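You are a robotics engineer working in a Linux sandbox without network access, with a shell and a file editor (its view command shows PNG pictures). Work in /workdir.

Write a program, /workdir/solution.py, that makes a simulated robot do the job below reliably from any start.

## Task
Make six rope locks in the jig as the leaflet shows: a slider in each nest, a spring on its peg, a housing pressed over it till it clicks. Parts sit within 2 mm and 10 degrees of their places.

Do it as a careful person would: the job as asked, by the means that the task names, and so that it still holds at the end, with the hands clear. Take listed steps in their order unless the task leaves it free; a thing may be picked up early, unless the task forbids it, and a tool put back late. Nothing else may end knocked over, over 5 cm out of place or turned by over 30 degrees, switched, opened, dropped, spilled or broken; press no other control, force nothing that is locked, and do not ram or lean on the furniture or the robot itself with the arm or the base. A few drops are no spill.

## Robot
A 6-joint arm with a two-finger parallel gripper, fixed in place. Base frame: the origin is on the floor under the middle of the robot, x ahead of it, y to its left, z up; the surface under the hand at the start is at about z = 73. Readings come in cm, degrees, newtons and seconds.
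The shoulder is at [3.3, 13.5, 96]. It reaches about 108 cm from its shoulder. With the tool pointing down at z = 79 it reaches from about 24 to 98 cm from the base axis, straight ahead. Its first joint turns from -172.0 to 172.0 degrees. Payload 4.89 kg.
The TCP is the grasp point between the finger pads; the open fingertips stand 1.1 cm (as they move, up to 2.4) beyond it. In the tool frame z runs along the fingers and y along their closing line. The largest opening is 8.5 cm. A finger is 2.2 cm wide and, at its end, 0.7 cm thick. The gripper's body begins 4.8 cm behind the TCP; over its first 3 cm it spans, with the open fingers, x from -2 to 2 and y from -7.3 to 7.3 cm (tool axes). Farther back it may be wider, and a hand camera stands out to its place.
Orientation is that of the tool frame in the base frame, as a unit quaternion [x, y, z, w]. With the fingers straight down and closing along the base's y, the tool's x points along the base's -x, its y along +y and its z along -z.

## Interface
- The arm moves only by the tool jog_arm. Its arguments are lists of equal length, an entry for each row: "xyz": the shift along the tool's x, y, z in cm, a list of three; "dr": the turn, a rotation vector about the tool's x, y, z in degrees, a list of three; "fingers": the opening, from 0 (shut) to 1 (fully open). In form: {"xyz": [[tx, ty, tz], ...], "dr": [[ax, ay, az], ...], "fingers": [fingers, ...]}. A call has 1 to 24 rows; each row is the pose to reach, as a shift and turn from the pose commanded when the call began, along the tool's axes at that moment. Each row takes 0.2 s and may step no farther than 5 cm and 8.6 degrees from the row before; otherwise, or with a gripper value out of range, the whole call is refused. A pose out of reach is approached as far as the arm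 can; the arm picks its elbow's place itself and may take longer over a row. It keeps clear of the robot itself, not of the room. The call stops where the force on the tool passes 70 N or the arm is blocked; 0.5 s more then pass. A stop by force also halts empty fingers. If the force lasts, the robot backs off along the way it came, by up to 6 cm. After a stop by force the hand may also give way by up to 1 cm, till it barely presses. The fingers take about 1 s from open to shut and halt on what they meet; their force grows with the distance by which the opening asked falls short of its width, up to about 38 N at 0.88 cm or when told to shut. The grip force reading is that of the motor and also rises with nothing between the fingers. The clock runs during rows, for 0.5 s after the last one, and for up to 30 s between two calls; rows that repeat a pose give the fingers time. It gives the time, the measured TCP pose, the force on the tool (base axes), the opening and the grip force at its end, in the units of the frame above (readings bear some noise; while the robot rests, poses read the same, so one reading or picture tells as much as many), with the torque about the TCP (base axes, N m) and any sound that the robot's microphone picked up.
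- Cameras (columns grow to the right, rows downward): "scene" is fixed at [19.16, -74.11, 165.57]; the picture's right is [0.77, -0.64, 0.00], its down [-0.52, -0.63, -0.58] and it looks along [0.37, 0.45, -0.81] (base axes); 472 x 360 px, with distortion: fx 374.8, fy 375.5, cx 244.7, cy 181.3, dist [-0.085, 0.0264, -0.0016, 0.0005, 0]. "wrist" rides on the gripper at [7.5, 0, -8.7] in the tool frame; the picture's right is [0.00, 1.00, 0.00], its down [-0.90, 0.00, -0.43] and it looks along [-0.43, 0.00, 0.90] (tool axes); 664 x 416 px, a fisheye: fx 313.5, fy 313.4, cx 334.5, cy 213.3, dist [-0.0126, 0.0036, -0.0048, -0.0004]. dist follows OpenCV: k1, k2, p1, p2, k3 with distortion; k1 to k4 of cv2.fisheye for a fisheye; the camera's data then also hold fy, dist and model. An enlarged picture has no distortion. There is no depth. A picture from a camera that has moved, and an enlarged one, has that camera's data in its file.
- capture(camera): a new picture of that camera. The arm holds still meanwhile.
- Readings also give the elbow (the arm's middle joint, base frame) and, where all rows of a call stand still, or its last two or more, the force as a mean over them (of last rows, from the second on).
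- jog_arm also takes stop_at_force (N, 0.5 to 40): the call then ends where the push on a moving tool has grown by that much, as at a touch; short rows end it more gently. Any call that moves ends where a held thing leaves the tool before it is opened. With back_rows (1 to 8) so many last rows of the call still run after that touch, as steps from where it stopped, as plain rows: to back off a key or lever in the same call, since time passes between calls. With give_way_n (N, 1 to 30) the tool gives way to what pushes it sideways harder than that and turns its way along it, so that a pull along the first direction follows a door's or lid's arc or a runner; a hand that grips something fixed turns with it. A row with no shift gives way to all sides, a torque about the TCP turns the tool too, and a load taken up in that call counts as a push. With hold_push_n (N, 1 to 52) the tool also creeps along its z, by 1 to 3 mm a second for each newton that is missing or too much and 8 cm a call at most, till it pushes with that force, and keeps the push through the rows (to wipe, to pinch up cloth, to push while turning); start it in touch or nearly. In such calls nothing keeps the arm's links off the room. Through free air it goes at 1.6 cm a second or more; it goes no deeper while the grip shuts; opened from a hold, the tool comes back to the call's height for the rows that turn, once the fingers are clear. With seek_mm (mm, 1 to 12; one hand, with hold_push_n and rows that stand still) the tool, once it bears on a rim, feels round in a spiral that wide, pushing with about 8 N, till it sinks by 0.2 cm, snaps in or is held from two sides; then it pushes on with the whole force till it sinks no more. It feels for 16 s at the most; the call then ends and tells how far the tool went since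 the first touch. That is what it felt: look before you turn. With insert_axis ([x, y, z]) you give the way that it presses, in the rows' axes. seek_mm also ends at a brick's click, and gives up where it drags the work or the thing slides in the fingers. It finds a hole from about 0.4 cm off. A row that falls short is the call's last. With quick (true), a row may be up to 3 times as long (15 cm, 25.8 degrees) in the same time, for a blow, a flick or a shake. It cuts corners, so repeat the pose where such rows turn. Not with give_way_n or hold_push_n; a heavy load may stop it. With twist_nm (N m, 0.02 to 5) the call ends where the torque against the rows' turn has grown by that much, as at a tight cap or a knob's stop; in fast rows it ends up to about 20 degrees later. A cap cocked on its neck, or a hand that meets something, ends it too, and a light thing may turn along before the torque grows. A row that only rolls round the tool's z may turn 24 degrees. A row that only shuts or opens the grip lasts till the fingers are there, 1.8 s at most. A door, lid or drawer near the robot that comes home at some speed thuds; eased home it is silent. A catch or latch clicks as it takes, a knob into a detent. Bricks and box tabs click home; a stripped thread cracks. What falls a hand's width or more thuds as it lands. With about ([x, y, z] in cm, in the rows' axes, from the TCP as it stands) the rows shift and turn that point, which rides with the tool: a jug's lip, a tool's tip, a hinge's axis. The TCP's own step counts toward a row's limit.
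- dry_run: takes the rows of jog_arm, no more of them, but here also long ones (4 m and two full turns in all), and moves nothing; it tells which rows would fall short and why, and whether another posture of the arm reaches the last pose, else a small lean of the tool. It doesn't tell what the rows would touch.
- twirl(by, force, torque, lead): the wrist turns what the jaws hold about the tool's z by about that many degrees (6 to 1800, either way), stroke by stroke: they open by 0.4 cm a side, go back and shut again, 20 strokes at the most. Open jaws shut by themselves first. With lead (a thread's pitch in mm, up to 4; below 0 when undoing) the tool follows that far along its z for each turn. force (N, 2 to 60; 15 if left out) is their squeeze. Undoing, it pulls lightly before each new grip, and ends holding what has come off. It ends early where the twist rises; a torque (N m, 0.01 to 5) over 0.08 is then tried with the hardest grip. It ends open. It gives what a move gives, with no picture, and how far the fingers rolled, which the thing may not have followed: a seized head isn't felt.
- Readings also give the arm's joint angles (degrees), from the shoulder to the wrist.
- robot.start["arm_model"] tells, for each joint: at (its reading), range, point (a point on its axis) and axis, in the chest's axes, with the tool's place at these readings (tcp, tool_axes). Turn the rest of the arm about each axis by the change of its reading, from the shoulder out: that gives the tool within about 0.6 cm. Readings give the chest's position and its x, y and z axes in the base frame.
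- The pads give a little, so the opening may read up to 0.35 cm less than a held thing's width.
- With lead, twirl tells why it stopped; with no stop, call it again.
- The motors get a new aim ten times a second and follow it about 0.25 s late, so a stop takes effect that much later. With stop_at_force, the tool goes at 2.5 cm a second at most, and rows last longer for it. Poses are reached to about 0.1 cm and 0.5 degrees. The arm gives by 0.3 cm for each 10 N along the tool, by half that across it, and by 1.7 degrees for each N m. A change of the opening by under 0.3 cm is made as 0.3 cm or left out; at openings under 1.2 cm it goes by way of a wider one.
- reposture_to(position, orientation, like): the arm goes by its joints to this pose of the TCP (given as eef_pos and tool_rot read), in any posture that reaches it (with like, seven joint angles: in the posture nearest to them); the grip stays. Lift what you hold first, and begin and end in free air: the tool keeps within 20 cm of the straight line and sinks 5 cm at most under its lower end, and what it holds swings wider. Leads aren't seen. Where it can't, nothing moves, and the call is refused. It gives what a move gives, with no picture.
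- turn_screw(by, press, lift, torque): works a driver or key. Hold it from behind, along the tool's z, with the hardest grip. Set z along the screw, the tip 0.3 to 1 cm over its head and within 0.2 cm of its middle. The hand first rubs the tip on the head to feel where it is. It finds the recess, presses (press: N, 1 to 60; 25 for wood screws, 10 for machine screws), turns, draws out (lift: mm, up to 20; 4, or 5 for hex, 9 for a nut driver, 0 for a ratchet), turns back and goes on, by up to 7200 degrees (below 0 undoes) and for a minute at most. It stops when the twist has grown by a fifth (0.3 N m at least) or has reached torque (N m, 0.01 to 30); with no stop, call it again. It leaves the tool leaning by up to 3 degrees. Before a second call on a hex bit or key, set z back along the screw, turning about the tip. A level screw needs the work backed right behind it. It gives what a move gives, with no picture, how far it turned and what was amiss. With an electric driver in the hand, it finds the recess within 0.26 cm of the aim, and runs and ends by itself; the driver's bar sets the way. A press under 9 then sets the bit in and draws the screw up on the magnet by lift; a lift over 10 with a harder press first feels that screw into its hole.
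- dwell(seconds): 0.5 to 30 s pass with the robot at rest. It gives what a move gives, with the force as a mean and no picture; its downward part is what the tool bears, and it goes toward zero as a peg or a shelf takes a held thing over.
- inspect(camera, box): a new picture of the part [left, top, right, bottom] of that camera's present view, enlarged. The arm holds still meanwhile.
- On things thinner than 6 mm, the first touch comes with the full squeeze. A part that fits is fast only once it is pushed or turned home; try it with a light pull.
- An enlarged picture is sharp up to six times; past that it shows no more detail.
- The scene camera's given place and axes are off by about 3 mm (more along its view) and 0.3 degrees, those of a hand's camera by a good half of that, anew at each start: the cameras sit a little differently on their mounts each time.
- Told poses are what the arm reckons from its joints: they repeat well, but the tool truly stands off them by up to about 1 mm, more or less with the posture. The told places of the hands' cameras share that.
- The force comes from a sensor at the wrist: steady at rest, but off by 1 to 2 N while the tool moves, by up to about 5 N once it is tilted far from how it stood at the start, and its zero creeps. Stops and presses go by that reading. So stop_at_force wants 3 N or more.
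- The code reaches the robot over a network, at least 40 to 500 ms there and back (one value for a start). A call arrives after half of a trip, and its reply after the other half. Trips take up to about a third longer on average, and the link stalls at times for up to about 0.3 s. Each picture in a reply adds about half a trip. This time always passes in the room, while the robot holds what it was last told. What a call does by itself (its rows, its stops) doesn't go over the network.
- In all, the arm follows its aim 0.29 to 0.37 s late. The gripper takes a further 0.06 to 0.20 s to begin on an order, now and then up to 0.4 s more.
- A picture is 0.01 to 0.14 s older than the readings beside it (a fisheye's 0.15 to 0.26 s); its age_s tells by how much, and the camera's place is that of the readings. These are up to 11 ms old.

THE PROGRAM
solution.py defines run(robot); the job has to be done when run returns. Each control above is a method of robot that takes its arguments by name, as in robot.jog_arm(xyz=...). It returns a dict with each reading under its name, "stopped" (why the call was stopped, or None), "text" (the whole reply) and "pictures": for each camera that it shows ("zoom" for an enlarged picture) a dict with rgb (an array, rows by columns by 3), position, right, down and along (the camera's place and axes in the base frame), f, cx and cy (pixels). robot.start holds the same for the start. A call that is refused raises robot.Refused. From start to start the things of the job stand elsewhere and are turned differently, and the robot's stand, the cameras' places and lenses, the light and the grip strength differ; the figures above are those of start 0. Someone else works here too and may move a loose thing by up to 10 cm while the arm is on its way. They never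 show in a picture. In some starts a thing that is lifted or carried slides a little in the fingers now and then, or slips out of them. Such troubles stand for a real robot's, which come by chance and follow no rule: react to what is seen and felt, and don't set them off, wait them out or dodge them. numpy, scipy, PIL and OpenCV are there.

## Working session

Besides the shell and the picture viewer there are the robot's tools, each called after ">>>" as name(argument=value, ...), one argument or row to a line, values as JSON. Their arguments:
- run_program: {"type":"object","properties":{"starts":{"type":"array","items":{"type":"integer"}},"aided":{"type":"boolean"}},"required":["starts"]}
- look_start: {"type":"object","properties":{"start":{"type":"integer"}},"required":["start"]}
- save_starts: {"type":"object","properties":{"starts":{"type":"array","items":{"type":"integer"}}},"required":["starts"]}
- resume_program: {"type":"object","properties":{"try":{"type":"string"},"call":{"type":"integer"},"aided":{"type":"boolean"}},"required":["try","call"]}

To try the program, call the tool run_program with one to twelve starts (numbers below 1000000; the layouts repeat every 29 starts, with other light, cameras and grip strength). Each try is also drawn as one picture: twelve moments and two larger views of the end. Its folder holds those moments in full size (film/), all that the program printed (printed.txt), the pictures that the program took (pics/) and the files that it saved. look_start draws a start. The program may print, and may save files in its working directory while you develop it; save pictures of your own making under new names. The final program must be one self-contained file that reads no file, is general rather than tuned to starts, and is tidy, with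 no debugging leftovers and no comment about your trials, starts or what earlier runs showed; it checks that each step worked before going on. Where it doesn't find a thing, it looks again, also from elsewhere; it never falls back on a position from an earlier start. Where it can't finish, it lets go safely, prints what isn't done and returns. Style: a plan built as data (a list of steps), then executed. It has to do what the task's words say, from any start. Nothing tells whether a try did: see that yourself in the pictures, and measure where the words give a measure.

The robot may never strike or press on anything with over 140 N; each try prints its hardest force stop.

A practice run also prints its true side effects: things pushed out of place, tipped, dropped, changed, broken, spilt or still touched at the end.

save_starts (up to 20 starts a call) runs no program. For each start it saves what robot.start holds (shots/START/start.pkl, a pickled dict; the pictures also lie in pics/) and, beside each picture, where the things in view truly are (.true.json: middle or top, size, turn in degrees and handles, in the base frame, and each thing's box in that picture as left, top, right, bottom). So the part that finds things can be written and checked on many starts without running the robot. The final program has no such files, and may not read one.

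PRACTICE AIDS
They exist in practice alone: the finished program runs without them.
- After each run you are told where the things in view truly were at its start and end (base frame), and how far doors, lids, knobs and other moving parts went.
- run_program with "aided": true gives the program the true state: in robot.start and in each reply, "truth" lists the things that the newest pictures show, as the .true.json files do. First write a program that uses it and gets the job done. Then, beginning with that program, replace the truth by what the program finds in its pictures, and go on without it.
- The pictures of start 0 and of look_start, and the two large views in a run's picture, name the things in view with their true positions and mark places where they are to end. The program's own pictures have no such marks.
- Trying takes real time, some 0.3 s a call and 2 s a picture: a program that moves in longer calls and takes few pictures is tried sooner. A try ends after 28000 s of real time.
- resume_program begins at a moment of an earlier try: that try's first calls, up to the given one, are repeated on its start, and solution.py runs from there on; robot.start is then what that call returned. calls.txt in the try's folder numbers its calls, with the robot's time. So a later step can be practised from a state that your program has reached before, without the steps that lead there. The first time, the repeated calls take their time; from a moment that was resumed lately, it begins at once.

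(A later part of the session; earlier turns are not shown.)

```bash
cd /workdir; cat src/00_head.py src/60_job.py
```

```text
"""Assemble six rope locks in the jig: sliders first, then springs, then housings.

Things are found by fitting outline models to pictures of the hand's camera. A part that
lies flat, leans or stands far off is first set down upright on a free spot of the table.
Lengths are in cm, angles in degrees, poses are 4 x 4 matrices in the base frame.
A part's own frame has x along its length, y up as it sits in the jig, z through its faces.
"""
import itertools
from dataclasses import dataclass
from functools import cached_property, lru_cache
from typing import Callable

import cv2
import numpy as np
from scipy.spatial.transform import Rotation

TABLE_GUESS = 73.0
UP = np.array([0.0, 0.0, 1.0])


class Setback(Exception):
    """An action did not work out; the step may be tried again."""


class Impasse(Setback):
    """A setback that trying again at once will not mend."""


# ---------------------------------------------------------------- poses

def unit(v):
    v = np.asarray(v, float)
    return v / np.maximum(np.linalg.norm(v, axis=-1, keepdims=True), 1e-12)


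def frame(axes=np.eye(3), origin=(0, 0, 0)):
    pose = np.eye(4)
    pose[:3, :3], pose[:3, 3] = axes, origin
    return pose


def shift(x=0.0, y=0.0, z=0.0):
    return frame(origin=(x, y, z))


def turn(axis, degrees):
    axis = np.eye(3)["xyz".index(axis)] if isinstance(axis, str) else unit(axis)
    return frame(cv2.Rodrigues(axis * np.radians(degrees))[0])


def inverse(pose):
    return frame(pose[:3, :3].T, -pose[:3, :3].T @ pose[:3, 3])


def place(pose, points):
    return np.asarray(points, float) @ pose[:3, :3].T + pose[:3, 3]


def nudged(pose, step):
    """The pose shifted by step[:3] and turned by the rotation vector step[3:] about its origin."""
    return frame(cv2.Rodrigues(np.asarray(step[3:], float))[0] @ pose[:3, :3], pose[:3, 3] + step[:3])


def raised(pose, height):
    return shift(z=height) @ pose


def angle_between(a, b):
    return np.degrees(np.arccos(np.clip(unit(a) @ unit(b), -1, 1)))


def heading(v):
    return np.degrees(np.arctan2(v[1], v[0]))


def level(degrees):
    return np.array([np.cos(np.radians(degrees)), np.sin(np.radians(degrees)), 0.0])


def wrapped(degrees):
    return (degrees + 180) % 360 - 180


def gap(a, b):
    """Distance and angle between two poses."""
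    cosine = (np.trace(a[:3, :3].T @ b[:3, :3]) - 1) / 2
    return np.linalg.norm(a[:3, 3] - b[:3, 3]), np.degrees(np.arccos(np.clip(cosine, -1, 1)))


def same_pose(a, b, distance, angle):
    return all(np.less(gap(a, b), (distance, angle)))


def blend(a, b, share):
    rotvec = Rotation.from_matrix(b[:3, :3] @ a[:3, :3].T).as_rotvec()
    return nudged(a, share * np.r_[b[:3, 3] - a[:3, 3], rotvec])


def apart(a, b):
    """Horizontal distance between two poses."""
    return np.linalg.norm(a[:2, 3] - b[:2, 3])


STANDING = turn("x", 90)



# ---------------------------------------------------------------- the job

CARRYING_HEIGHT = 5.6
INNER_SPOTS = [(u, 8) for u in range(-36, 37, 18)] + [(u, -13) for u in range(36, -37, -18)]
OUTER_SPOTS = [(-52, 10), (-52, -12), (-40, -30), (-20, -31), (0, -31), (20, -31), (40, -30), (52, -12), (52, 10)]


@dataclass(frozen=True)
class Fitting:
    """How a kind of part goes on.

    Over its seat: the height where it may first touch, and that below which it has entered.
    Then the push in N with which it is lowered, and the steps of the search along and across it.
    """
    entry: float
    entered: float
    push: float
    stride: tuple


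FITTINGS = {SLIDER: Fitting(0.8, 0.4, 14.0, (0.12, 0.06)),
            SPRING: Fitting(1.2, 0.4, 3.5, (0.08, 0.08)),
            HOUSING: Fitting(2.65, 0.9, 5.0, (0.25, 0.07))}
SEARCH = [(0, 0), (0, 0), (0, 1), (0, -1), (1, 0), (-1, 0), (1, 1), (-1, -1), (1, -1), (-1, 1)]


class Job:
    """The robot's skills. `load` is the part in the hand and its grasp; `doubts` are places to look at again."""

    def __init__(self, robot):
        self.arm, scene = Arm(robot), robot.start["pictures"]["scene"]
        middle = scene["position"] + scene["along"] * (TABLE_GUESS - scene["position"][2]) / scene["along"][2]
        self.scene = shift(*middle) @ turn("z", heading(middle - self.arm.kinematics.base) - 90)
        self.bench, self.overview, self.jig_views = Bench(self.scene), None, []
        self.load, self.doubts, self.failed, self.suspicions = None, [], [], []

    # ---- moving and looking

    def planner(self, *without):
        return Planner(self.bench, self.arm, [part for part in self.bench.parts if part not in without], self.failed)

    def move(self, poses, opening=None, **options):
        stopped = self.arm.follow(poses, opening, **options)
        if stopped:
            self.doubts.append(self.arm.pose[:3, 3])
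            raise Setback(f"the move ended early: {stopped}")

    def creep(self, *poses, opening=None):
        """A short move near things, which ends at a touch."""
        self.move(poses, opening, pace=0.5, stop_at_force=8)

    def feel(self, pose, force):
        """Go slowly toward the pose until it is reached or something is in the way; how far the tool stays above it."""
        self.arm.follow([pose], pace=0.15, stop_at_force=force)
        if self.load:
            self.check_load()
        return self.arm.pose[2, 3] - pose[2, 3]

    def held_points(self):
        return place(self.load[1].hold, self.load[0].shape.hull[::3]) if self.load else np.zeros((0, 3))

    def travel(self, goal, opening=None):
        width = self.arm.width if self.load else max(self.arm.width, opening or 0)
        self.move(self.planner().way(goal, width, self.held_points()), opening)
        if self.load:
            self.check_load()

    def look(self, point, half):
        return self.arm.look(point, half, [place(self.arm.pose, self.held_points())] if self.load else [])

    def tour(self, stations, distance, half, **options):
        """Pictures of the points, each from its bearing."""
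        views = []
        for point, bearing in stations:
            pose = self.planner().vantage(point, distance, bearing, **options)
            if pose is not None:
                self.travel(pose, FULL_OPENING)
                views.append(self.look(point, half))
        return views

    # ---- finding things

    def find_jig(self):
        """Find the jig from above the middle of the scene camera's picture, then measure it and the hand's camera."""
        self.move([self.arm.kinematics.lifted(self.arm.aim, TABLE_GUESS + 36)])
        for aside, bearing in ((0, 0), (-20, 20), (20, -20)):
            guess = self.scene @ shift(x=aside)
            self.bench = Bench(guess)
            for view in self.tour([(guess[:3, 3], bearing)], 52, 34):
                edges, self.overview = EdgeMap(view, TABLE_GUESS + 1.4, 0.25), view
                rough = max((edges.match(JIG, guess @ turn("z", yaw), 22, 200) for yaw in range(-90, 90, 2)),
                            key=lambda match: match[0])[1]
                found = fit([view], JIG, rough, slack(1, 0.01, 0.1, 5), (0.5, 0.3, 0.2))
                note('jig',found.score) #DEV
                if found.score > 0.3:
                    return self.measure_jig(found.pose)
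        raise Setback("the jig is not in sight")

    def measure_jig(self, jig):
        self.bench, middle = Bench(jig), jig[:3, 3] + 1.4 * UP
        self.bench.keep_off_leaflet()
        views = self.tour([(middle, 0)], 27, 9.5, tilts=(25, 10))
        views += self.tour([(middle, bearing) for bearing in (85, 0, -85, -160)], 18, 9.5)
        jig, self.arm.correction = calibrate(views, jig)
        scores = [fit([view], NEST_WALLS, jig, slack(0.01, 0.01, 0.01, 0.01), (0.06,)).score for view in views]
        note('cal',np.round(scores,2),jig[:3,3],self.arm.correction[:3,3]) #DEV
        if len(views) < 3 or np.median(scores) < 0.4:
            self.arm.correction = np.eye(4)
            raise Setback("the pictures of the jig do not agree")
        self.overview.pose = self.overview.told @ self.arm.correction
        self.bench, self.jig_views = Bench(jig), views
        self.bench.keep_off_leaflet()

    def survey(self, spots, bearing=0.0):
        return self.tour([(place(self.bench.jig, [u, v, 1]), bearing) for u, v in spots], 37, 14)

    def find_parts(self):
        views = self.survey(INNER_SPOTS)
        self.bench = Bench(self.bench.jig)
        self.bench.find_fixtures([self.overview] + views)
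        self.bench.study(self.jig_views + views)
        if not self.bench.complete(0.5):
            self.bench.study(self.survey(OUTER_SPOTS) + views)
        note('parts',self) #DEV

    def look_again(self, point, distance=26, half=11):
        point = np.r_[point[:2], self.bench.table + 1]
        self.bench.review(self.tour([(point, -40), (point, 40)], distance, half))
        self.audit([nest for nest in range(len(NESTS))
                    if np.linalg.norm((self.bench.seat(SLIDER, nest)[:3, 3] - point)[:2]) < 3.5])

    def audit(self, nests):
        """Check what sits in the nests. A part counts as gone only if it shows from none of three sides."""
        middle, readings = raised(self.bench.jig, 3)[:3, 3], {nest: [] for nest in nests}
        square = wrapped(heading(self.bench.jig[:3, 1]) - heading(middle - self.arm.kinematics.base))
        for bearing in (0, 30, -30):
            pose = self.planner().vantage(middle, 25, square + bearing, (20, 30, 40)) if readings else None
            if pose is None:
                continue
            self.travel(pose, FULL_OPENING)
            for nest in list(readings):
                seen = self.bench.read_nest(self.look(self.bench.seat(SPRING, nest)[:3, 3], 3.5), nest)
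                readings[nest].append(seen)
                if [part.proud for part in seen] == [part.proud for part in self.bench.stack(nest)]:
                    del readings[nest]
        for nest, seen in readings.items():
            if seen:
                self.bench.restack(nest, max(seen, key=len))

    def search(self, found, rounds):
        """Look for missing parts until `found` holds: near the hand, then over the whole table from changing sides."""
        near = np.array(INNER_SPOTS + OUTER_SPOTS)
        near = near[np.argsort(np.linalg.norm(near - place(self.bench.to_jig, self.arm.pose[:3, 3])[:2], axis=1))]
        for spots, bearing in ((near[:5], 0), (INNER_SPOTS, 30), (OUTER_SPOTS, 0), (INNER_SPOTS, -50))[:rounds]:
            if not found():
                self.bench.study(self.survey(spots, bearing))
        return found()

    # ---- taking and leaving

    def check_load(self):
        if self.arm.width < 0.3:
            self.doubts.append(self.arm.pose[:3, 3])
            self.load = None
            raise Setback("the part has left the fingers")

    def distrust(self, part, reason):
        """Forget a loose part and break off, to look for it afresh."""
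        self.bench.parts.remove(part)
        self.doubts.append(part.centre)
        raise Setback(reason)

    def take(self, part, choose):
        """Take the part with the grasp that `choose` picks, after a close look from just above it."""
        looked = False
        for _ in range(4):
            grasp = choose(self.planner(part), part)
            if grasp is None:
                self.distrust(part, f"there is no way to take the {part.shape.name}")
            if looked and same_pose(grasp.standoff, self.arm.aim, 1.5, 14):
                break
            self.failed.append(grasp.tool)
            self.travel(grasp.standoff, grasp.opening)
            view, looked = self.look(part.centre, 5), True
            if not self.bench.refit(part, view):
                self.distrust(part, f"the {part.shape.name} is not as it was seen before")
            self.failed.pop()
            for other in self.bench.loose():
                if other is not part and apart(other.pose, part.pose) < 4.5:
                    self.bench.refit(other, view)
        self.grasp(part, grasp)
        return grasp

    def grasp(self, part, grasp):
        self.failed.append(grasp.tool)
        self.doubts.append(part.centre)
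        self.creep(grasp.standoff, grasp.tool @ shift(z=-0.6), opening=grasp.opening)
        lying_spring = part.shape is SPRING and not part.standing
        self.feel(raised(grasp.tool, -0.15 * lying_spring), 3 if lying_spring else 4)
        if gap(self.arm.pose, grasp.tool)[0] > 0.35:
            raise Setback("the fingers met something on their way down")
        by_the_ends = lying_spring and grasp.width > 1.5
        self.arm.grip(grasp.width - 0.5 if by_the_ends else 0.0)
        note('grip',part.shape.name,self.arm.width,grasp.width,(inverse(grasp.tool)@self.arm.pose)[:3,3]) #DEV
        if not max(self.arm.opening + 0.25, 0.7 * grasp.width) < self.arm.width < grasp.width + 0.35:
            self.arm.grip(max(grasp.opening, self.arm.width + 0.6))
            raise Setback(f"the fingers did not close on the {part.shape.name}")
        grasp.hold = shift(*(inverse(self.arm.pose) @ grasp.tool)[:3, 3] * [1, 0, 1]) @ grasp.hold
        self.bench.parts.remove(part)
        self.load = part, grasp
        self.creep(raised(self.arm.aim, 3.0))
        self.check_load()
        self.failed.pop()
        self.doubts.pop()

    def let_go(self, opening):
        self.arm.grip(opening)
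        self.bench.parts.append(self.load[0])
        self.load = None
        self.creep(self.arm.aim @ shift(z=-STANDOFF))

    def set_down(self):
        """Put the held part on a free spot, or else back; where it touches far too early, try a second spot."""
        part, grasp = self.load
        obstacles = list(self.bench.parts)
        for goal in (grasp.goal, None):
            if goal is None:
                goal = Planner(self.bench, self.arm, obstacles, self.failed).parking(part.shape, grasp)
            if goal is None:
                goal = grasp.tool @ grasp.hold
            tool, grasp.goal = goal @ inverse(grasp.hold), None
            self.travel(raised(tool, 3.0))
            if not self.arm.follow([raised(tool, 0.7)], pace=0.5, stop_at_force=4):
                self.feel(raised(tool, -0.9), 3)
            self.check_load()
            above = self.arm.pose[2, 3] - tool[2, 3]
            note('set',part.shape.name,above) #DEV
            if abs(above) > 0.25:
                self.doubts.append(goal[:3, 3])
            if above < 0.55:
                break
            obstacles.append(Part(part.shape, goal))
        part.pose, part.score = goal, 0.7
        self.let_go(grasp.opening)

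    def shove(self, part, first, last):
        """Push the part along with shut fingers, as far as it goes lightly."""
        self.failed.append(first)
        self.travel(raised(first, STANDOFF), 0.0)
        self.creep(raised(first, 0.6))
        if self.feel(first, 3) < 0.3:
            self.arm.follow([raised(last, self.arm.aim[2, 3] - last[2, 3])], pace=0.5, stop_at_force=5)
        note('shove',part.shape.name,apart(first,last),apart(first,self.arm.pose),self.arm.pose[2,3]-first[2,3]) #DEV
        self.bench.parts.remove(part)
        self.doubts += [part.centre, self.arm.pose[:3, 3]]
        self.arm.follow([raised(self.arm.aim, STANDOFF)], pace=0.5, stop_at_force=15)

    def relocate(self, part, depth=0):
        """Move a part to a free spot. A neighbour that is in the way goes first; what defies the grip is shoved."""
        if depth < 2 and self.planner(part).moving_grasp(part) is None:
            neighbour = self.blocker(part.centre, [part], lambda planner: planner.moving_grasp(part) is not None)
            if neighbour is not None:
                return self.relocate(neighbour, depth + 1)
        misses = sum(apart(tool, part.pose) < 3 for tool in self.failed)
        stuck = misses % 3 == 2 or self.planner(part).cramped_grasp(part) is None
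        stroke = self.planner(part).shove(part) if stuck else None
        if stroke:
            self.shove(part, *stroke)
        else:
            self.take(part, Planner.cramped_grasp)
            self.set_down()
        self.recover()

    def blocker(self, point, gone, works):
        """The loose part near the point that must go before `works` holds, or None."""
        near = sorted((part for part in self.bench.loose() if part not in gone),
                      key=lambda part: np.linalg.norm(part.centre - point))[:4]
        near = [part for part in near if np.linalg.norm(part.centre - point) < 15]
        return next((part for k, part in enumerate(near) if works(self.planner(*gone, *near[:k + 1]))), None)

    def clear_jig(self):
        """Move away the parts that would be hemmed in once the nests are full."""
        locks = [Part(HOUSING, self.bench.seat(HOUSING, nest)) for nest in range(len(NESTS))]
        for _ in range(12):
            among_locks = Planner(self.bench, self.arm, locks, [])
            hemmed = [part for part in self.bench.loose()
                      if min(apart(part.pose, lock.pose) for lock in locks) < 7 and not among_locks.top_grasp(part)]
            if not hemmed:
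                return
            self.relocate(next((part for part in hemmed if self.planner(part).raising_grasp(part)), hemmed[0]))
        raise Setback("parts still lie about the nests")

    # ---- fitting

    def suspect(self, reason, point=None):
        """Break off for what a picture suggests, unless that has been looked into twice for this part."""
        if self.suspicions.count(reason) < 2:
            self.suspicions.append(reason)
            self.doubts += [] if point is None else [point]
            raise Setback(reason)

    def check_hold(self):
        """Look whether the part still lies in the fingers as it was taken."""
        part, grasp = self.load
        pose = self.arm.pose @ grasp.hold
        view = self.arm.look(pose[:3, 3], 3.0)
        self.record(view,'check_hold',pose[:3,3]) #DEV
        if part.shape is SPRING:
            fits = [find_coil(view, pose, span, view.free) for span in (0.1, 0.8)]
        else:
            fits = [fit([view], part.shape, pose @ shift(*slide), slack(0.2, 0.001, 0.5, 0.5))
                    for slide in ((0, 0), (-0.3, 0), (0.3, 0), (-0.6, 0), (0.6, 0), (0, -0.6))]
        found = best_of(fits) if best_of(fits).score > fits[0].score + 0.07 else fits[0]
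        note('hold',part.shape.name,fits[0].score,best_of(fits).score,(inverse(self.arm.pose)@found.pose)[:3,3]-grasp.hold[:3,3]) #DEV
        if gap(found.pose, pose)[0] > 0.22:
            self.suspect(f"the {part.shape.name} has slid in the fingers")

    def sight_seat(self, shape, nest):
        """The part's seat as it shows from here, which leaves out most errors of the arm and the camera."""
        seat = self.bench.seat(shape, nest)
        view = self.look(self.bench.seat(SLIDER, nest)[:3, 3], 3.5)
        if shape is SLIDER:
            base = self.bench.jig @ shift(*NESTS[nest])
            found = self.bench.fit([view], NEST, base, slack(0.15, 0.001, 0.001, 0.5))
        else:
            base, found = self.bench.seat(SLIDER, nest), self.bench.fit_seated(view, SLIDER, nest)
        note('seat',shape.name,found.score,found.share,(inverse(base)@found.pose)[:3,3]) #DEV
        if found.score < 0.55 or apart(found.pose, base) > 0.35:
            self.suspect("the nest does not look as it should", seat[:3, 3])
            return seat
        if shape is HOUSING and not self.bench.shows_spring(view, found.pose):
            self.suspect("the spring does not show on its peg", seat[:3, 3])
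        return found.pose @ inverse(base) @ seat

    def nearer_way(self, seat, hold):
        """From the seat to the tool, for that way round of the part which turns the wrist less."""
        ways = [turn("y", yaw) @ inverse(hold) for yaw in (0, 180)]
        return min(ways, key=lambda way: abs(self.arm.kinematics.posture(seat @ way)[5]))

    def insert(self, nest):
        """Bring the held part down onto its seat, feeling sideways where it catches."""
        part, grasp = self.load
        fitting, seat = FITTINGS[part.shape], self.bench.seat(part.shape, nest)
        way, clear = self.nearer_way(seat, grasp.hold), self.bench.table + CARRYING_HEIGHT - part.shape.bottom(seat)
        self.travel(raised(seat @ way, clear) @ shift(x=-3))
        seat = self.sight_seat(part.shape, nest)
        self.creep(raised(seat @ way, clear))
        self.check_hold()
        for along, across in np.array(SEARCH) * fitting.stride:
            tool = seat @ shift(x=along, z=across) @ way
            self.creep(raised(tool, fitting.entry + 0.45))
            above = self.feel(raised(tool, -0.1), fitting.push) - 0.1
            note('ins',part.shape.name,along,across,above,(inverse(seat)@self.arm.pose@grasp.hold)[:3,3][[0,2]],self.arm.force) #DEV
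            if above < fitting.entered:
                return tool
            self.arm.follow([raised(self.arm.aim, fitting.entry + 0.45 - above)], pace=0.5)
        self.doubts.append(seat[:3, 3])
        raise Setback(f"the {part.shape.name} does not go on")

    def press_home(self, tool):
        """Push in small steps until the housing is heard to snap; tells whether it did."""
        rest = self.arm.force[2]
        for depth in np.arange(0.3, 3.5, 0.3):
            if self.arm.clicked or self.arm.force[2] - rest > 50:
                break
            self.arm.follow([raised(tool, -depth)], pace=0.15)
        note('press',self.arm.force[2]-rest,self.arm.pose[2,3]-tool[2,3],self.arm.clicked) #DEV
        self.arm.follow([raised(tool, min(0.05, self.arm.pose[2, 3] - tool[2, 3] + 0.1))], pace=0.5)
        return self.arm.clicked

    def push_down(self, housing):
        """Press a proud housing with the shut fingers. If it is caught on the slider, it counts as loose."""
        seat = self.bench.seat(HOUSING, housing.nest)
        tool = seat @ self.nearer_way(seat, shift(z=tip_length(0) + HOUSING.half[1]) @ turn("x", -90))
        self.travel(raised(tool, 4.0), 0.0)
        self.arm.clicked = False
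        if self.feel(raised(tool, -0.1), FITTINGS[HOUSING].push) - 0.1 > FITTINGS[HOUSING].entered:
            housing.nest, housing.proud = None, False
        elif self.press_home(tool):
            housing.pose, housing.proud = seat, False
        else:
            self.doubts.append(housing.centre)
        self.creep(raised(tool, 4.0))

    def verify(self, part):
        """Whether a picture from here shows the part on its seat."""
        view = self.look(part.centre, 3.5)
        if part.shape is SPRING:
            return self.bench.shows_spring(view, self.bench.fit_seated(view, SLIDER, part.nest).pose)
        found = self.bench.fit_seated(view, part.shape, part.nest)
        note('verify',part.shape.name,found.score,found.share,(inverse(part.pose)@found.pose)[:3,3]) #DEV
        return found.score > 0.6

    def ready_part(self, shape, nest):
        """A part of this kind that can be taken from above and fitted, once all that hinders is moved."""
        seat = self.bench.seat(shape, nest)
        for _ in range(8):
            if not self.search(lambda: self.bench.loose(shape), 4):
                raise Impasse(f"no loose {shape.name} is in sight")
            parts = sorted(self.bench.loose(shape), key=lambda part: (part.score < 0.5, apart(part.pose, seat)))
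            ready = next((part for part in parts if self.planner(part).top_grasp(part)), None)
            stack = self.bench.stack(nest) + [ready]
            if not self.planner(*stack).admits_fitting(shape, seat):
                hindrance = self.blocker(seat[:3, 3], stack, lambda planner: planner.admits_fitting(shape, seat))
                if hindrance is not None:
                    self.relocate(hindrance)
                    continue
            if ready is not None:
                return ready
            movable = (part for choose in (Planner.raising_grasp, Planner.moving_grasp)
                       for part in parts if choose(self.planner(part), part))
            self.relocate(next(movable, parts[0]))
        raise Setback(f"no {shape.name} could be made ready")

    def add_part(self, shape, nest):
        part = self.ready_part(shape, nest)
        self.take(part, Planner.top_grasp)
        self.arm.clicked = False
        tool = self.insert(nest)
        part.proud = shape is HOUSING and not self.press_home(tool)
        part.pose, part.nest, self.suspicions = self.bench.seat(shape, nest), nest, []
        self.let_go(thickness(shape) + 1.0)
        if not part.proud and not self.verify(part):
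            self.doubts.append(part.centre)
            raise Setback(f"the {shape.name} does not show on its seat")

    def fit_part(self, shape, nest):
        """See to it that the nest holds this part, and those that go under it."""
        for missing in STACK[len(self.bench.stack(nest)):STACK.index(shape) + 1]:
            self.add_part(missing, nest)
        if self.bench.stack(nest)[-1].proud:
            self.push_down(self.bench.stack(nest)[-1])
        if not self.bench.holds(shape, nest):
            raise Setback(f"the {shape.name} has not clicked")

    # ---- recovery and ending

    def recover(self):
        """Back off, set down what is in the hand, look again at all that is in doubt and find what has gone astray."""
        if not self.load and not self.doubts:
            return
        if self.arm.pose[2, 3] < self.bench.table + 12:
            self.arm.follow([raised(self.arm.pose, 3.0)], pace=0.5, stop_at_force=15)
        if self.load and self.arm.width < 0.3:
            self.load = None
        if self.load:
            part = self.load[0]
            self.set_down()
            self.doubts.append(part.centre)
        while self.doubts:
            point = self.doubts.pop()
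            self.doubts = [other for other in self.doubts if np.linalg.norm((other - point)[:2]) > 5]
            self.look_again(point)
        if self.bench.parts:
            self.search(self.bench.complete, 2)

    def withdraw(self):
        """Leave the hand empty and well above the work; a part still in it is lowered until it touches."""
        if self.load:
            part, grasp = self.load
            above = part.shape.bottom(self.arm.pose @ grasp.hold) - self.bench.table
            self.arm.follow([raised(self.arm.pose, -above)], pace=0.5, stop_at_force=4)
            self.arm.grip(grasp.opening)
            self.load = None
        self.arm.follow([self.arm.kinematics.lifted(self.arm.aim, self.bench.table + 25)])
        self.arm.grip(FULL_OPENING)


@dataclass
class Step:
    name: str
    action: Callable
    arguments: tuple = ()
    vital: bool = False


def make_plan(job):
    nests = range(len(NESTS))
    return [Step("find the jig", job.find_jig, vital=True),
            Step("find the parts", job.find_parts, vital=True),
            Step("clear the jig", job.clear_jig),
            *(Step(f"fit {shape.name} {nest + 1}", job.fit_part, (shape, nest)) for shape in STACK for nest in nests),
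            Step("check the locks", job.audit, (nests,)),
            *(Step(f"complete lock {nest + 1}", job.fit_part, (HOUSING, nest)) for nest in nests)]


def attempt(job, step, tries=10):
    """Carry out a step, recovering from setbacks; tells whether it got done."""
    for _ in range(tries):
        try:
            job.recover()
            step.action(*step.arguments)
            return True
        except Exception as reason:
            print(f"{step.name}: {reason}")
            if not isinstance(reason, Setback): note('CRASH',traceback.format_exc()) #DEV
            if isinstance(reason, Impasse):
                break
    return False


def run(robot):
    job = Job(robot)
    for step in make_plan(job):
        if not begin(job,step): continue #DEV
        if not attempt(job, step) and step.vital:
            break
    job.withdraw()
    missing = [f"{shape.name} {nest + 1}" for shape in STACK for nest in range(len(NESTS))
               if not job.bench.holds(shape, nest)]
    print("Not fitted: " + ", ".join(missing) if missing else "Six rope locks are assembled.")
```

```bash
cd /workdir; cat src/50_planner.py; cat dev/tail.py dev/inject.py dev/x_nest.py dev/final.sh dev/build.sh dev/sum.sh
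```

```text
# ---------------------------------------------------------------- grasps and ways

STANDOFF = 5.0
DETOUR = 10.0
BITE = {SLIDER: 1.2, SPRING: 0.7, HOUSING: 1.3}
PARKING = sorted(itertools.product(range(-32, 33, 4), range(-27, -10, 4)),
                 key=lambda spot: np.hypot(spot[0], 2 * (spot[1] + 13)))


def thickness(shape):
    return round(2 * shape.half[2], 2)


def top_hold(shape):
    """The part's pose in the tool frame when it is held from above, ready to be fitted."""
    depth = tip_length(thickness(shape)) - BITE[shape] + shape.half[1]
    return shift(z=depth) @ turn("z", 90 if shape is SPRING else 0) @ turn("x", -90)


def tool_axes(closing, tilt):
    """The tool pointing down, then tilted about its closing line; the camera is on top for a positive tilt."""
    down = unit(closing * closing[2] - UP)
    return frame(np.column_stack([np.cross(closing, down), closing, down])) @ turn("y", tilt)


@dataclass
class Grasp:
    """The tool's pose as the fingers close, the part's pose in the tool frame, and how and where to set it down."""
    tool: np.ndarray
    hold: np.ndarray
    width: float
    opening: float
    attitude: np.ndarray
    goal: np.ndarray = None

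    @property
    def standoff(self):
        return self.tool @ shift(z=-STANDOFF)


@dataclass(frozen=True)
class Margin:
    """Room kept round the fingers (in cells) and under the hand, and the share of a face that counts for a grip."""
    cells: int
    headroom: float
    core: float


AMPLE, SCANT, BARE = Margin(2, 0.8, 0.5), Margin(1, 0.2, 0.75), Margin(0, 0.2, 0.75)


class Planner:
    """Chooses poses and ways for the hand among the bench's fixtures and the given parts."""

    def __init__(self, bench, arm, parts, failed):
        self.bench, self.arm, self.kinematics, self.failed = bench, arm, arm.kinematics, failed
        heights = bench.heights(parts)
        *self.widened, self.coarse = (cv2.dilate(heights, np.ones((2 * cells + 1,) * 2)) for cells in (0, 1, 2, 7))
        self.ceiling = np.maximum(self.coarse, 3.0)

    # ---- room

    def _bulk_clearance(self, heights, tool, opening):
        wrist = (self.kinematics.wrist(tool)[:, None] + WRIST_UNDERSIDE).reshape(-1, 3)
        return self.bench.clearance(heights, np.vstack([place(tool, hand_points(round(opening, 1))[1]), wrist])).min()

    def roomy(self, tool, opening, margin=AMPLE):
        """Whether the arm reaches the pose with room for all but the fingers' ends."""
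        return self.kinematics.spare(tool) > 0 and self._bulk_clearance(self.coarse, tool, opening) > margin.headroom

    def admits(self, tool, width, opening, margin=AMPLE):
        """Whether the hand can come in along its fingers, work them between the two openings and rise."""
        heights = self.widened[margin.cells]
        stations = [(tool, width), (tool, opening)] + [(tool @ shift(z=-back), opening) for back in (1, 2.5)]
        return (all(self.bench.clearance(heights, place(pose, hand_points(round(at, 1))[0])).min() > 0.07
                    for pose, at in stations)
                and all(self.roomy(pose, opening, margin)
                        for pose in (tool, tool @ shift(z=-STANDOFF), raised(tool, 3))))

    def admits_fitting(self, shape, seat):
        """Whether a part can be brought down onto its seat and let go there."""
        over_nest = place(raised(seat, NEST_TOP - PLATE + 0.1), shape.cloud[::5])
        return (self.admits(seat @ inverse(top_hold(shape)), thickness(shape), thickness(shape) + 1.0)
                and (shape is not SLIDER or self.bench.clearance(self.widened[AMPLE.cells], over_nest).min() > 0))

    def _leg(self, start, goal, opening, load):
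        """The lowest way over everything between two poses, within the arm's limits or back toward them, or None."""
        ends = np.vstack([hand_points(round(opening, 1))[0][::5], load])
        for height in self.bench.table + np.array([6, 7, 8, 9, 10, 12, 15, 19, 24, 30, 38]):
            up, over = (self.kinematics.lifted(pose, height) for pose in (start, goal))
            poses = [up] + self.kinematics.sweep(up, over)
            spares = itertools.pairwise(map(self.kinematics.spare, [start] + poses))
            if (all(after > min(before - 0.02, -0.2) for before, after in spares)
                    and all(self.bench.clearance(self.ceiling, place(pose, ends)).min() > 1.0
                            and self._bulk_clearance(self.ceiling, pose, opening) > 1.5 for pose in poses)):
                return poses + [goal]
        return None

    def way(self, goal, opening, load):
        """Poses that lead to the goal, by way of an easy posture if need be; `load` is what the tool holds."""
        direct = self._leg(self.arm.aim, goal, opening, load)
        if direct:
            return direct
        first, *_, roll = self.kinematics.posture(goal)
        easy = self.kinematics.pose([first, 40, self.bench.table + 25, 0, 0, roll])
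        legs = self._leg(self.arm.aim, easy, opening, load), self._leg(easy, goal, opening, load)
        if not all(legs):
            raise Setback("there is no free way")
        return legs[0] + legs[1]

    def vantage(self, point, distance, bearing=0.0, tilts=(0, 10, 20, 30, 45, -10, -25)):
        """A pose whose camera sees the point from that far; the bearing counts from the arm's own direction."""
        facing = heading(point - self.kinematics.base) + bearing
        ends = hand_points(round(FULL_OPENING, 1))[0][::5]
        for tilt, slant, stretch in itertools.product(tilts, (20, 10), (1.0, 1.25, 1.5)):
            axes = (turn("z", facing) @ turn("y", 180 - tilt))[:3, :3]
            ray = level(facing) * np.sin(np.radians(slant + tilt)) - UP * np.cos(np.radians(slant + tilt))
            pose = frame(axes, point - ray * distance * stretch - axes @ self.arm.mount[:3, 3])
            if (self.kinematics.spare(pose) > 0.5 and self._bulk_clearance(self.coarse, pose, FULL_OPENING) > 3
                    and self.bench.clearance(self.ceiling, place(pose, ends)).min() > 2):
                return pose
        return None

    # ---- grasps

    def _effort(self, tool):
        """A cost for turning the hand and for repeating a grasp that has failed."""
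        repeats = sum(same_pose(tool, old, 2.5, 20) for old in self.failed)
        return 0.004 * gap(tool, self.arm.aim)[1] + 6 * repeats

    def top_grasp(self, part):
        """A grasp from straight above with which an upright part can be fitted, or None."""
        hold, width = top_hold(part.shape), thickness(part.shape)
        yaws = range(0, 360, 15 if part.shape is SPRING else 180)
        tools = [part.pose @ turn("y", yaw) @ inverse(hold) for yaw in yaws]
        for play, tool in itertools.product((1.2, 0.8), sorted(tools, key=self._effort) if part.upright else ()):
            if self._effort(tool) < 12 and self.admits(tool, width, width + play):
                return Grasp(tool, hold, width, width + play, STANDING)
        return None

    @staticmethod
    def _closings(part):
        """Closing lines in the part's frame, each with the pose into which the jaws turn the part, and a cost."""
        x, y, z = np.eye(3)
        twists = [(part.pose @ turn("y" if part.standing else "z", twist), 0.15 * abs(twist))
                  for twist in (0, 12, -12, 24, -24, 36, -36)]
        if part.shape is SPRING and part.standing:
            return [(x, part.pose @ turn("y", yaw), 0) for yaw in range(0, 180, 12)]
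        if part.shape is SPRING:
            return ([(x, pose @ turn("z", yaw), cost) for pose, cost in twists for yaw in (0, 180)]
                    + [(y, pose, cost + DETOUR) for pose, cost in twists[:5]])
        if part.standing:
            return [(line, pose, cost + extra) for pose, cost in twists[:5] for line, extra in ((z, 0), (x, 1.5))]
        return [(z, part.pose, 0)] + [(level(angle), part.pose, 0 if angle == 0 else 1.5 if angle == 90 else 2.5)
                                      for angle in range(0, 180, 15)]

    def _attitudes(self, part):
        """Tool directions for moving a part, each with the attitude in which it can then be set down."""
        endings = [(STANDING, 0)] + ([] if part.upright else [(FLAT, DETOUR), (turn("y", 180), DETOUR)])
        endings += [(UPSIDE_DOWN, 2 * DETOUR)] if -0.999 < part.pose[2, 1] < -0.1 else []
        for (line, pose, cost), side in itertools.product(self._closings(part), (1, -1)):
            closing = side * pose[:3, :3] @ line
            for tilt in (0, 6, -6, 15, -15, 25, -25, 35, -35, 45, 55, 62) if abs(closing[2]) < 0.45 else ():
                axes = tool_axes(closing, tilt)
                for attitude, detour in endings:
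                    there = attitude[:3, :3] @ pose[:3, :3].T @ axes[:3, :3]
                    if abs(there[2, 1]) < 0.1 and there[2, 2] < -0.45 and there[2, 0] > -0.62:
                        yield pose, axes, attitude, cost + detour + 3 * abs(closing[2]) + 0.02 * abs(tilt)

    def _bites(self, part, pose, axes, attitude, margin):
        """Places for the pads on the part, for one direction of the tool, with a cost for each."""
        shape, turning = part.shape, axes[:3, :3]
        cloud = (shape.cloud @ pose[:3, :3].T) @ turning
        low, high = cloud[:, 1].min(), cloud[:, 1].max()
        patches = cloud[cloud[:, 1] > high - 0.015], cloud[cloud[:, 1] < low + 0.015]
        cores = [margin.core * patch + (1 - margin.core) * patch.mean(0) for patch in patches]
        extent = 2 * abs((shape.hull @ part.pose[:3, :3].T) @ turning[:, 1] - (low + high) / 2).max()
        tip, middle = tip_length(high - low), turning[:, 1] * (low + high) / 2
        corners = np.array([(x, y * (at / 2 + 0.8), tip_length(at))
                            for x in (-1.1, 1.1) for y in (-1, 1) for at in (high - low, extent + 1.0)])
        rise = shape.bottom(pose) - pose[2, 3] - (corners @ turning.T)[:, 2].min()
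        upward = unit(UP - turning[:, 1] * turning[2, 1])
        across = np.cross(turning[:, 1], upward)
        for height, aside in itertools.product((0.12, 0.25, 0.5, 0.9, 1.4, 1.9), np.arange(-1.8, 1.81, 0.15)):
            origin = middle + across * (aside - tip * across @ turning[:, 2])
            origin = origin + upward * (rise + height - origin[2]) / upward[2]
            on_pads = [core - origin @ turning for core in cores]
            bite = min((np.minimum(tip - on_pad[:, 2], 1.1 - abs(on_pad[:, 0])) for on_pad in on_pads), key=np.max)
            tool = frame(turning, pose[:3, 3] + origin)
            hold = inverse(tool) @ pose
            spare = place(attitude @ inverse(hold), corners)[:, 2].min() - shape.bottom(attitude)
            if bite.max() > 0.1 and spare > 0.1:
                cost = (0.4 * (height < 0.2) + 0.5 * (spare < 0.22) + 0.1 * abs(aside)
                        + 12 * max(0, 0.3 - bite.max()) - 8 * np.clip(bite, 0, 0.5).mean())
                for play, extra in ((1.0, 0), (0.65, 1.5)):
                    yield cost + extra, Grasp(tool, hold, high - low, extent + play, attitude)

    def _best_grasp(self, part, most, margin):
        ranked = []
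        for pose, axes, attitude, cost in self._attitudes(part):
            rough = shift(*part.centre) @ axes @ shift(z=-2.0)
            if cost < most and self.roomy(raised(rough, 0.5), 3.0, margin):
                ranked.append((cost + self._effort(rough), pose, axes, attitude))
        ranked.sort(key=lambda entry: entry[0])
        best, least = None, np.inf
        for cost, pose, axes, attitude in ranked:
            if cost - 4 > least:
                break
            bites = sorted(self._bites(part, pose, axes, attitude, margin), key=lambda entry: entry[0])
            for extra, grasp in bites[:60]:
                if cost + extra < least and self.admits(grasp.tool, grasp.width, grasp.opening, margin):
                    grasp.goal = self.parking(part.shape, grasp)
                    if grasp.goal is not None:
                        best, least = grasp, cost + extra
                    break
        return best

    def raising_grasp(self, part):
        """A grasp that sets the part upright on a free spot, or None."""
        return self._best_grasp(part, DETOUR - 1, AMPLE)

    def moving_grasp(self, part):
        """A grasp that takes the part to a free spot, upright if it can be done, or None."""
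        return self._best_grasp(part, np.inf, AMPLE)

    def cramped_grasp(self, part):
        """As `moving_grasp`, but for want of room with less and less margin round the fingers."""
        grasps = (self._best_grasp(part, np.inf, margin) for margin in (AMPLE, SCANT, BARE))
        return next(filter(None, grasps), None)

    def parking(self, shape, grasp):
        """A pose on a free spot where the held part can be set down, and taken again as its next step needs."""
        attitude, origin = grasp.attitude, grasp.tool @ grasp.hold
        disc = np.vstack([np.c_[circle(0, 0, radius), np.zeros(40)] for radius in (0.1, 1.3, 2.6, 3.8)])
        upright = attitude[2, 1] > 0.9
        follow_up = self.top_grasp if upright else self.moving_grasp if attitude is UPSIDE_DOWN else self.raising_grasp
        for spot in PARKING:
            ground = self.bench.jig @ shift(*spot, -shape.bottom(attitude))
            if self.bench.clearance(self.coarse, place(self.bench.jig @ shift(*spot), disc)).min() < -0.1:
                continue
            goals = [ground @ turn("z", yaw) @ attitude for yaw in range(0, 360, 30)]
            for goal in sorted(goals, key=lambda pose: abs(self.kinematics.posture(pose @ inverse(grasp.hold))[5])):
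                if ((upright or not same_pose(goal, origin, 2, 20))
                        and self.admits(raised(goal @ inverse(grasp.hold), 0.1), grasp.width, grasp.opening)
                        and follow_up(Part(shape, goal))):
                    return goal
        return None

    # ---- shoves

    def _openness(self, point):
        """Up to what radius nothing stands higher than the ground at the point."""
        floor = point - UP * self.bench.clearance(self.bench.ground, point)
        blocked = (radius for radius in np.arange(0, 3.0, 0.4) if self.bench.clearance(
            self.widened[0], floor + np.c_[circle(0, 0, radius), np.zeros(40)]).min() < -0.1)
        return next(blocked, 3.0)

    def shove(self, part):
        """The first and last pose of shut fingers that push a hemmed-in part toward the open, or None."""
        hull, ranked = place(part.pose, part.shape.hull) - part.centre, []
        for bearing, length in itertools.product(range(0, 360, 5), (1.5, 3, 5, 8, 11, 14)):
            way = self.bench.jig[:3, :3] @ level(bearing)
            gain = self._openness(part.centre + length * way) - self._openness(part.centre)
            if gain > 0 and self.bench.clearance(self.widened[0], np.linspace(0, length * way) + part.centre).min() > 0:
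                ranked.append((0.1 * length - gain, length, way))
        for margin, (_, length, way) in itertools.product((SCANT, BARE), sorted(ranked, key=lambda entry: entry[0])):
            for height, (roll, half_width, half_depth), aside in itertools.product(
                    np.arange(hull[:, 2].min() + 0.15, hull[:, 2].max() - 0.25, 0.6),
                    ((90, 1.1, 0.8), (-90, 1.1, 0.8), (0, 0.7, 1.1), (180, 0.7, 1.1)), (0, 0.3, -0.3, 0.6, -0.6, 1, -1)):
                tip = part.centre + height * UP + aside * half_width * np.cross(UP, way)
                tip += way * ((hull @ way).min() - half_depth - 0.3)
                first = shift(*tip) @ turn("z", heading(way) + roll) @ turn("y", 180) @ shift(z=-tip_length(0))
                stations = [shift(*way * run) @ first for run in np.linspace(0, length + 0.3, 12)]
                if (not any(same_pose(first, old, 0.5, 20) for old in self.failed)
                        and all(self.admits(station, 0.0, 0.0, margin) for station in stations)):
                    return first, stations[-1]
        return None


import pickle, time, sys, base64, traceback
DATA=dict(views=[],notes=[],states=[]); T0=time.time(); JOB=[]
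RESUME=None
FAULTS={}
#INJECT
def _f(v):
    if isinstance(v,(float,np.floating)): return f'{v:.2f}'
    if isinstance(v,np.ndarray): return '['+' '.join(f'{x:.2f}' for x in v.ravel())+']'
    if isinstance(v,Job): return ' '.join(f'{p.shape.name[:2]}{p.score:.2f}' for p in v.bench.parts)
    return str(v)
def note(*a):
    if JOB: DATA['notes'].append(f"{time.time()-T0:4.0f}s c{JOB[0].calls} v{len(DATA['views'])-1} "+' '.join(map(_f,a)))
def _state(b): return None if b is None else (b.jig,[(s.name,p) for s,p in b.fixtures],[(p.shape.name,p.pose,p.score,p.nest) for p in b.parts])
SH={s.name:s for s in (SLIDER,SPRING,HOUSING,LEAFLET,PEG_BAR,*RACKS,JIG)}
def mkbench(state):
    jig,fx,parts=state; B=Bench(jig)
    for n,p in fx[1:]: B.add_fixture(SH[n],p)
    B.parts=[Part(SH[n],p,s,nest) for n,p,s,nest in parts]; return B
def begin(job,step):
    global RESUME
    if RESUME:
        if step.name!=RESUME['step']: return False
        job.bench=mkbench(RESUME['state']); job.arm.correction=RESUME['corr']; RESUME=None
        job.arm._read(JOB[0]._r.dwell(seconds=0.5)); job.arm.aim=job.arm.pose; job.arm.opening=job.arm.width
        if 'script' in FAULTS: FAULTS['script'](job)
    if FAULTS.get('stop')==step.name: FAULTS['stopped']=1; FAULTS.get('atstop',id)(job)
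    if FAULTS.get('stopped') and step.name not in FAULTS.get('also',()): return False
    note('step',step.name)
    DATA['states'].append(dict(step=step.name,call=JOB[0].calls,state=_state(job.bench),corr=job.arm.correction.copy()))
    return True
class Spy:
    def __init__(s,robot): s._r=robot; s.start=RESUME['start'] if RESUME else robot.start; s.Refused=robot.Refused; s.calls=0
    def __getattr__(s,k):
        f=getattr(s._r,k)
        def g(**a):
            s.calls+=1; r=f(**a)
            if r.get('truth'): DATA.setdefault('truth',[]).append((s.calls,r['truth']))
            if k=='jog_arm':
                DATA.setdefault('moves',[]).append((s.calls,r['t'],r['eef_pos'],r['tool_rot'],r['grip_width'],r['contact_force'],r['stopped']))
                t=r['text'].lower(); DATA.setdefault('texts',{})[s.calls]=r['text']
                for w in ('thud','crack'):
                    if w in t: note('SOUND',t[max(0,t.index(w)-30):t.index(w)+40].replace('\n',' '))
            return r
        return g
def record(self,v,tag,point):
    DATA['views'].append(dict(tag=tag,call=JOB[0].calls,tool=self.arm.pose,width=self.arm.width,corr=self.arm.correction.copy(),point=np.array(point),free=np.packbits(v.free),state=_state(self.bench),load=self.load and (self.load[0].shape.name,self.load[1].hold)))
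Job.record=record
_look=Job.look
def look(self,point,half):
    v=_look(self,point,half); self.record(v,sys._getframe(1).f_code.co_name,point)
    return v
Job.look=look
_travel=Job.travel
RNG=np.random.default_rng()
def travel(self,goal,opening=None):
    if self.load and RNG.random()<FAULTS.get('drop',0):
        poses=self.planner().way(goal,self.arm.width,self.held_points())
        k=RNG.integers(1,len(poses)+1)
        self.move(poses[:k]); w=self.arm.width
        note('DROP',self.load[0].shape.name,(self.arm.pose@self.load[1].hold)[:3,3])
        self.arm.grip(w+0.8); self.arm.follow([raised(self.arm.aim,0.5)]); self.arm.grip(0.0); self.check_load()
    return _travel(self,goal,opening)
Job.travel=travel
_run=run
def run(robot):
    global print, T0
    robot=Spy(robot); JOB[:]=[robot]; DATA.clear(); DATA.update(views=[],notes=[],states=[]); T0=time.time(); import builtins
    def print(*a): note('PRINT',*a)
    try: _run(robot)
    except Exception: note('CRASH',traceback.format_exc()); raise
    finally:
        pickle.dump(DATA,open('log.pkl','wb')); open('notes.txt','w').write('\n'.join(DATA['notes'])+'\n')
        import resource; builtins.print(resource.getrusage(0).ru_maxrss//1024,'MB;',sum('PRINT' in n for n in DATA['notes'])-1,'setbacks;',DATA['notes'][-1][:110])
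"""inject.py run 'step' [extra.py] : writes solution.py that resumes at that step; prints the call"""
import sys,pickle,base64,numpy as np,subprocess
subprocess.run(['bash','/workdir/dev/build.sh'])
run,step=sys.argv[1:3]
log=pickle.load(open(f'/workdir/runs/{run}/log.pkl','rb'))
st=[s for s in log['states'] if s['step']==step][0]
start=pickle.load(open(f"/workdir/shots/{int(run.split('start')[1])%29}/start.pkl",'rb'))
start={k:v for k,v in start.items() if k!='truth'}
sh={k:p['rgb'].shape for k,p in start['pictures'].items()}
for p in start['pictures'].values(): p['rgb']=None
code=f"RESUME=pickle.loads(base64.b64decode({base64.b64encode(pickle.dumps(dict(st,start=start)))!r}))\nfor k,v in {sh}.items(): RESUME['start']['pictures'][k]['rgb']=np.zeros(v,np.uint8)\n"
if len(sys.argv)>3: code+=open(sys.argv[3]).read()
s=open('/workdir/dev/sol.py').read().replace('#INJECT',code)
open('/workdir/solution.py','w').write(s); print('call',st['call'])
_ch=Job.check_hold
def check_hold(self):
    if RNG.random()<FAULTS['nest'][self.load[0].shape.name]:
        part,g=self.load; w=self.arm.width
        p=self.arm.aim@g.hold; n=min(range(6),key=lambda n:apart(self.bench.seat(SLIDER,n),p)); seat=self.bench.seat(SLIDER,n)
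        d=seat[:3,:3]@[RNG.normal(0,.6),0,RNG.normal(0,.3)]; r=seat[:3,:3]@np.radians([RNG.normal(0,5),RNG.normal(0,6),RNG.uniform(-20,20)])
        self.arm.follow([nudged(p,np.r_[d+0.3*UP,r])@inverse(g.hold)],pace=0.5)
        note('DROP',part.shape.name,n)
        self.arm.grip(w+0.8); self.arm.follow([raised(self.arm.aim,2.5)]); self.arm.grip(0.0); self.check_load()
    return _ch(self)
Job.check_hold=check_hold
FAULTS['nest']=dict(slider=.35,spring=.45,housing=.45)
attempt.__defaults__=(7,)
_att=attempt
def attempt(job,step):
    ok=_att(job,step)
    if not ok: FAULTS['stopped']=1
    return ok
#!/bin/bash
cd /workdir; cat src/*.py | grep -v '#DEV' > solution.py; python -m py_compile solution.py; rm -rf __pycache__
#!/bin/bash
cd /workdir; cat src/*.py dev/tail.py > dev/sol.py; python -m py_compile dev/sol.py && cp dev/sol.py solution.py
#!/bin/bash
for r in "$@"; do echo "== $r"; grep -E "PRINT|SOUND|CRASH|DROP" /workdir/runs/$r/notes.txt | sed 's/; the commanded.*//; s/the move ended early: stopped in//; s/PRINT //' | awk '{k=$0; sub(/^ *[0-9]+s c[0-9]+ v[0-9]+ /,"",k); if(k==p){n++}else{if(n)print "      x"n" more"; n=0; print substr($0,1,140)}; p=k}' | head -${N:-16}; done
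```

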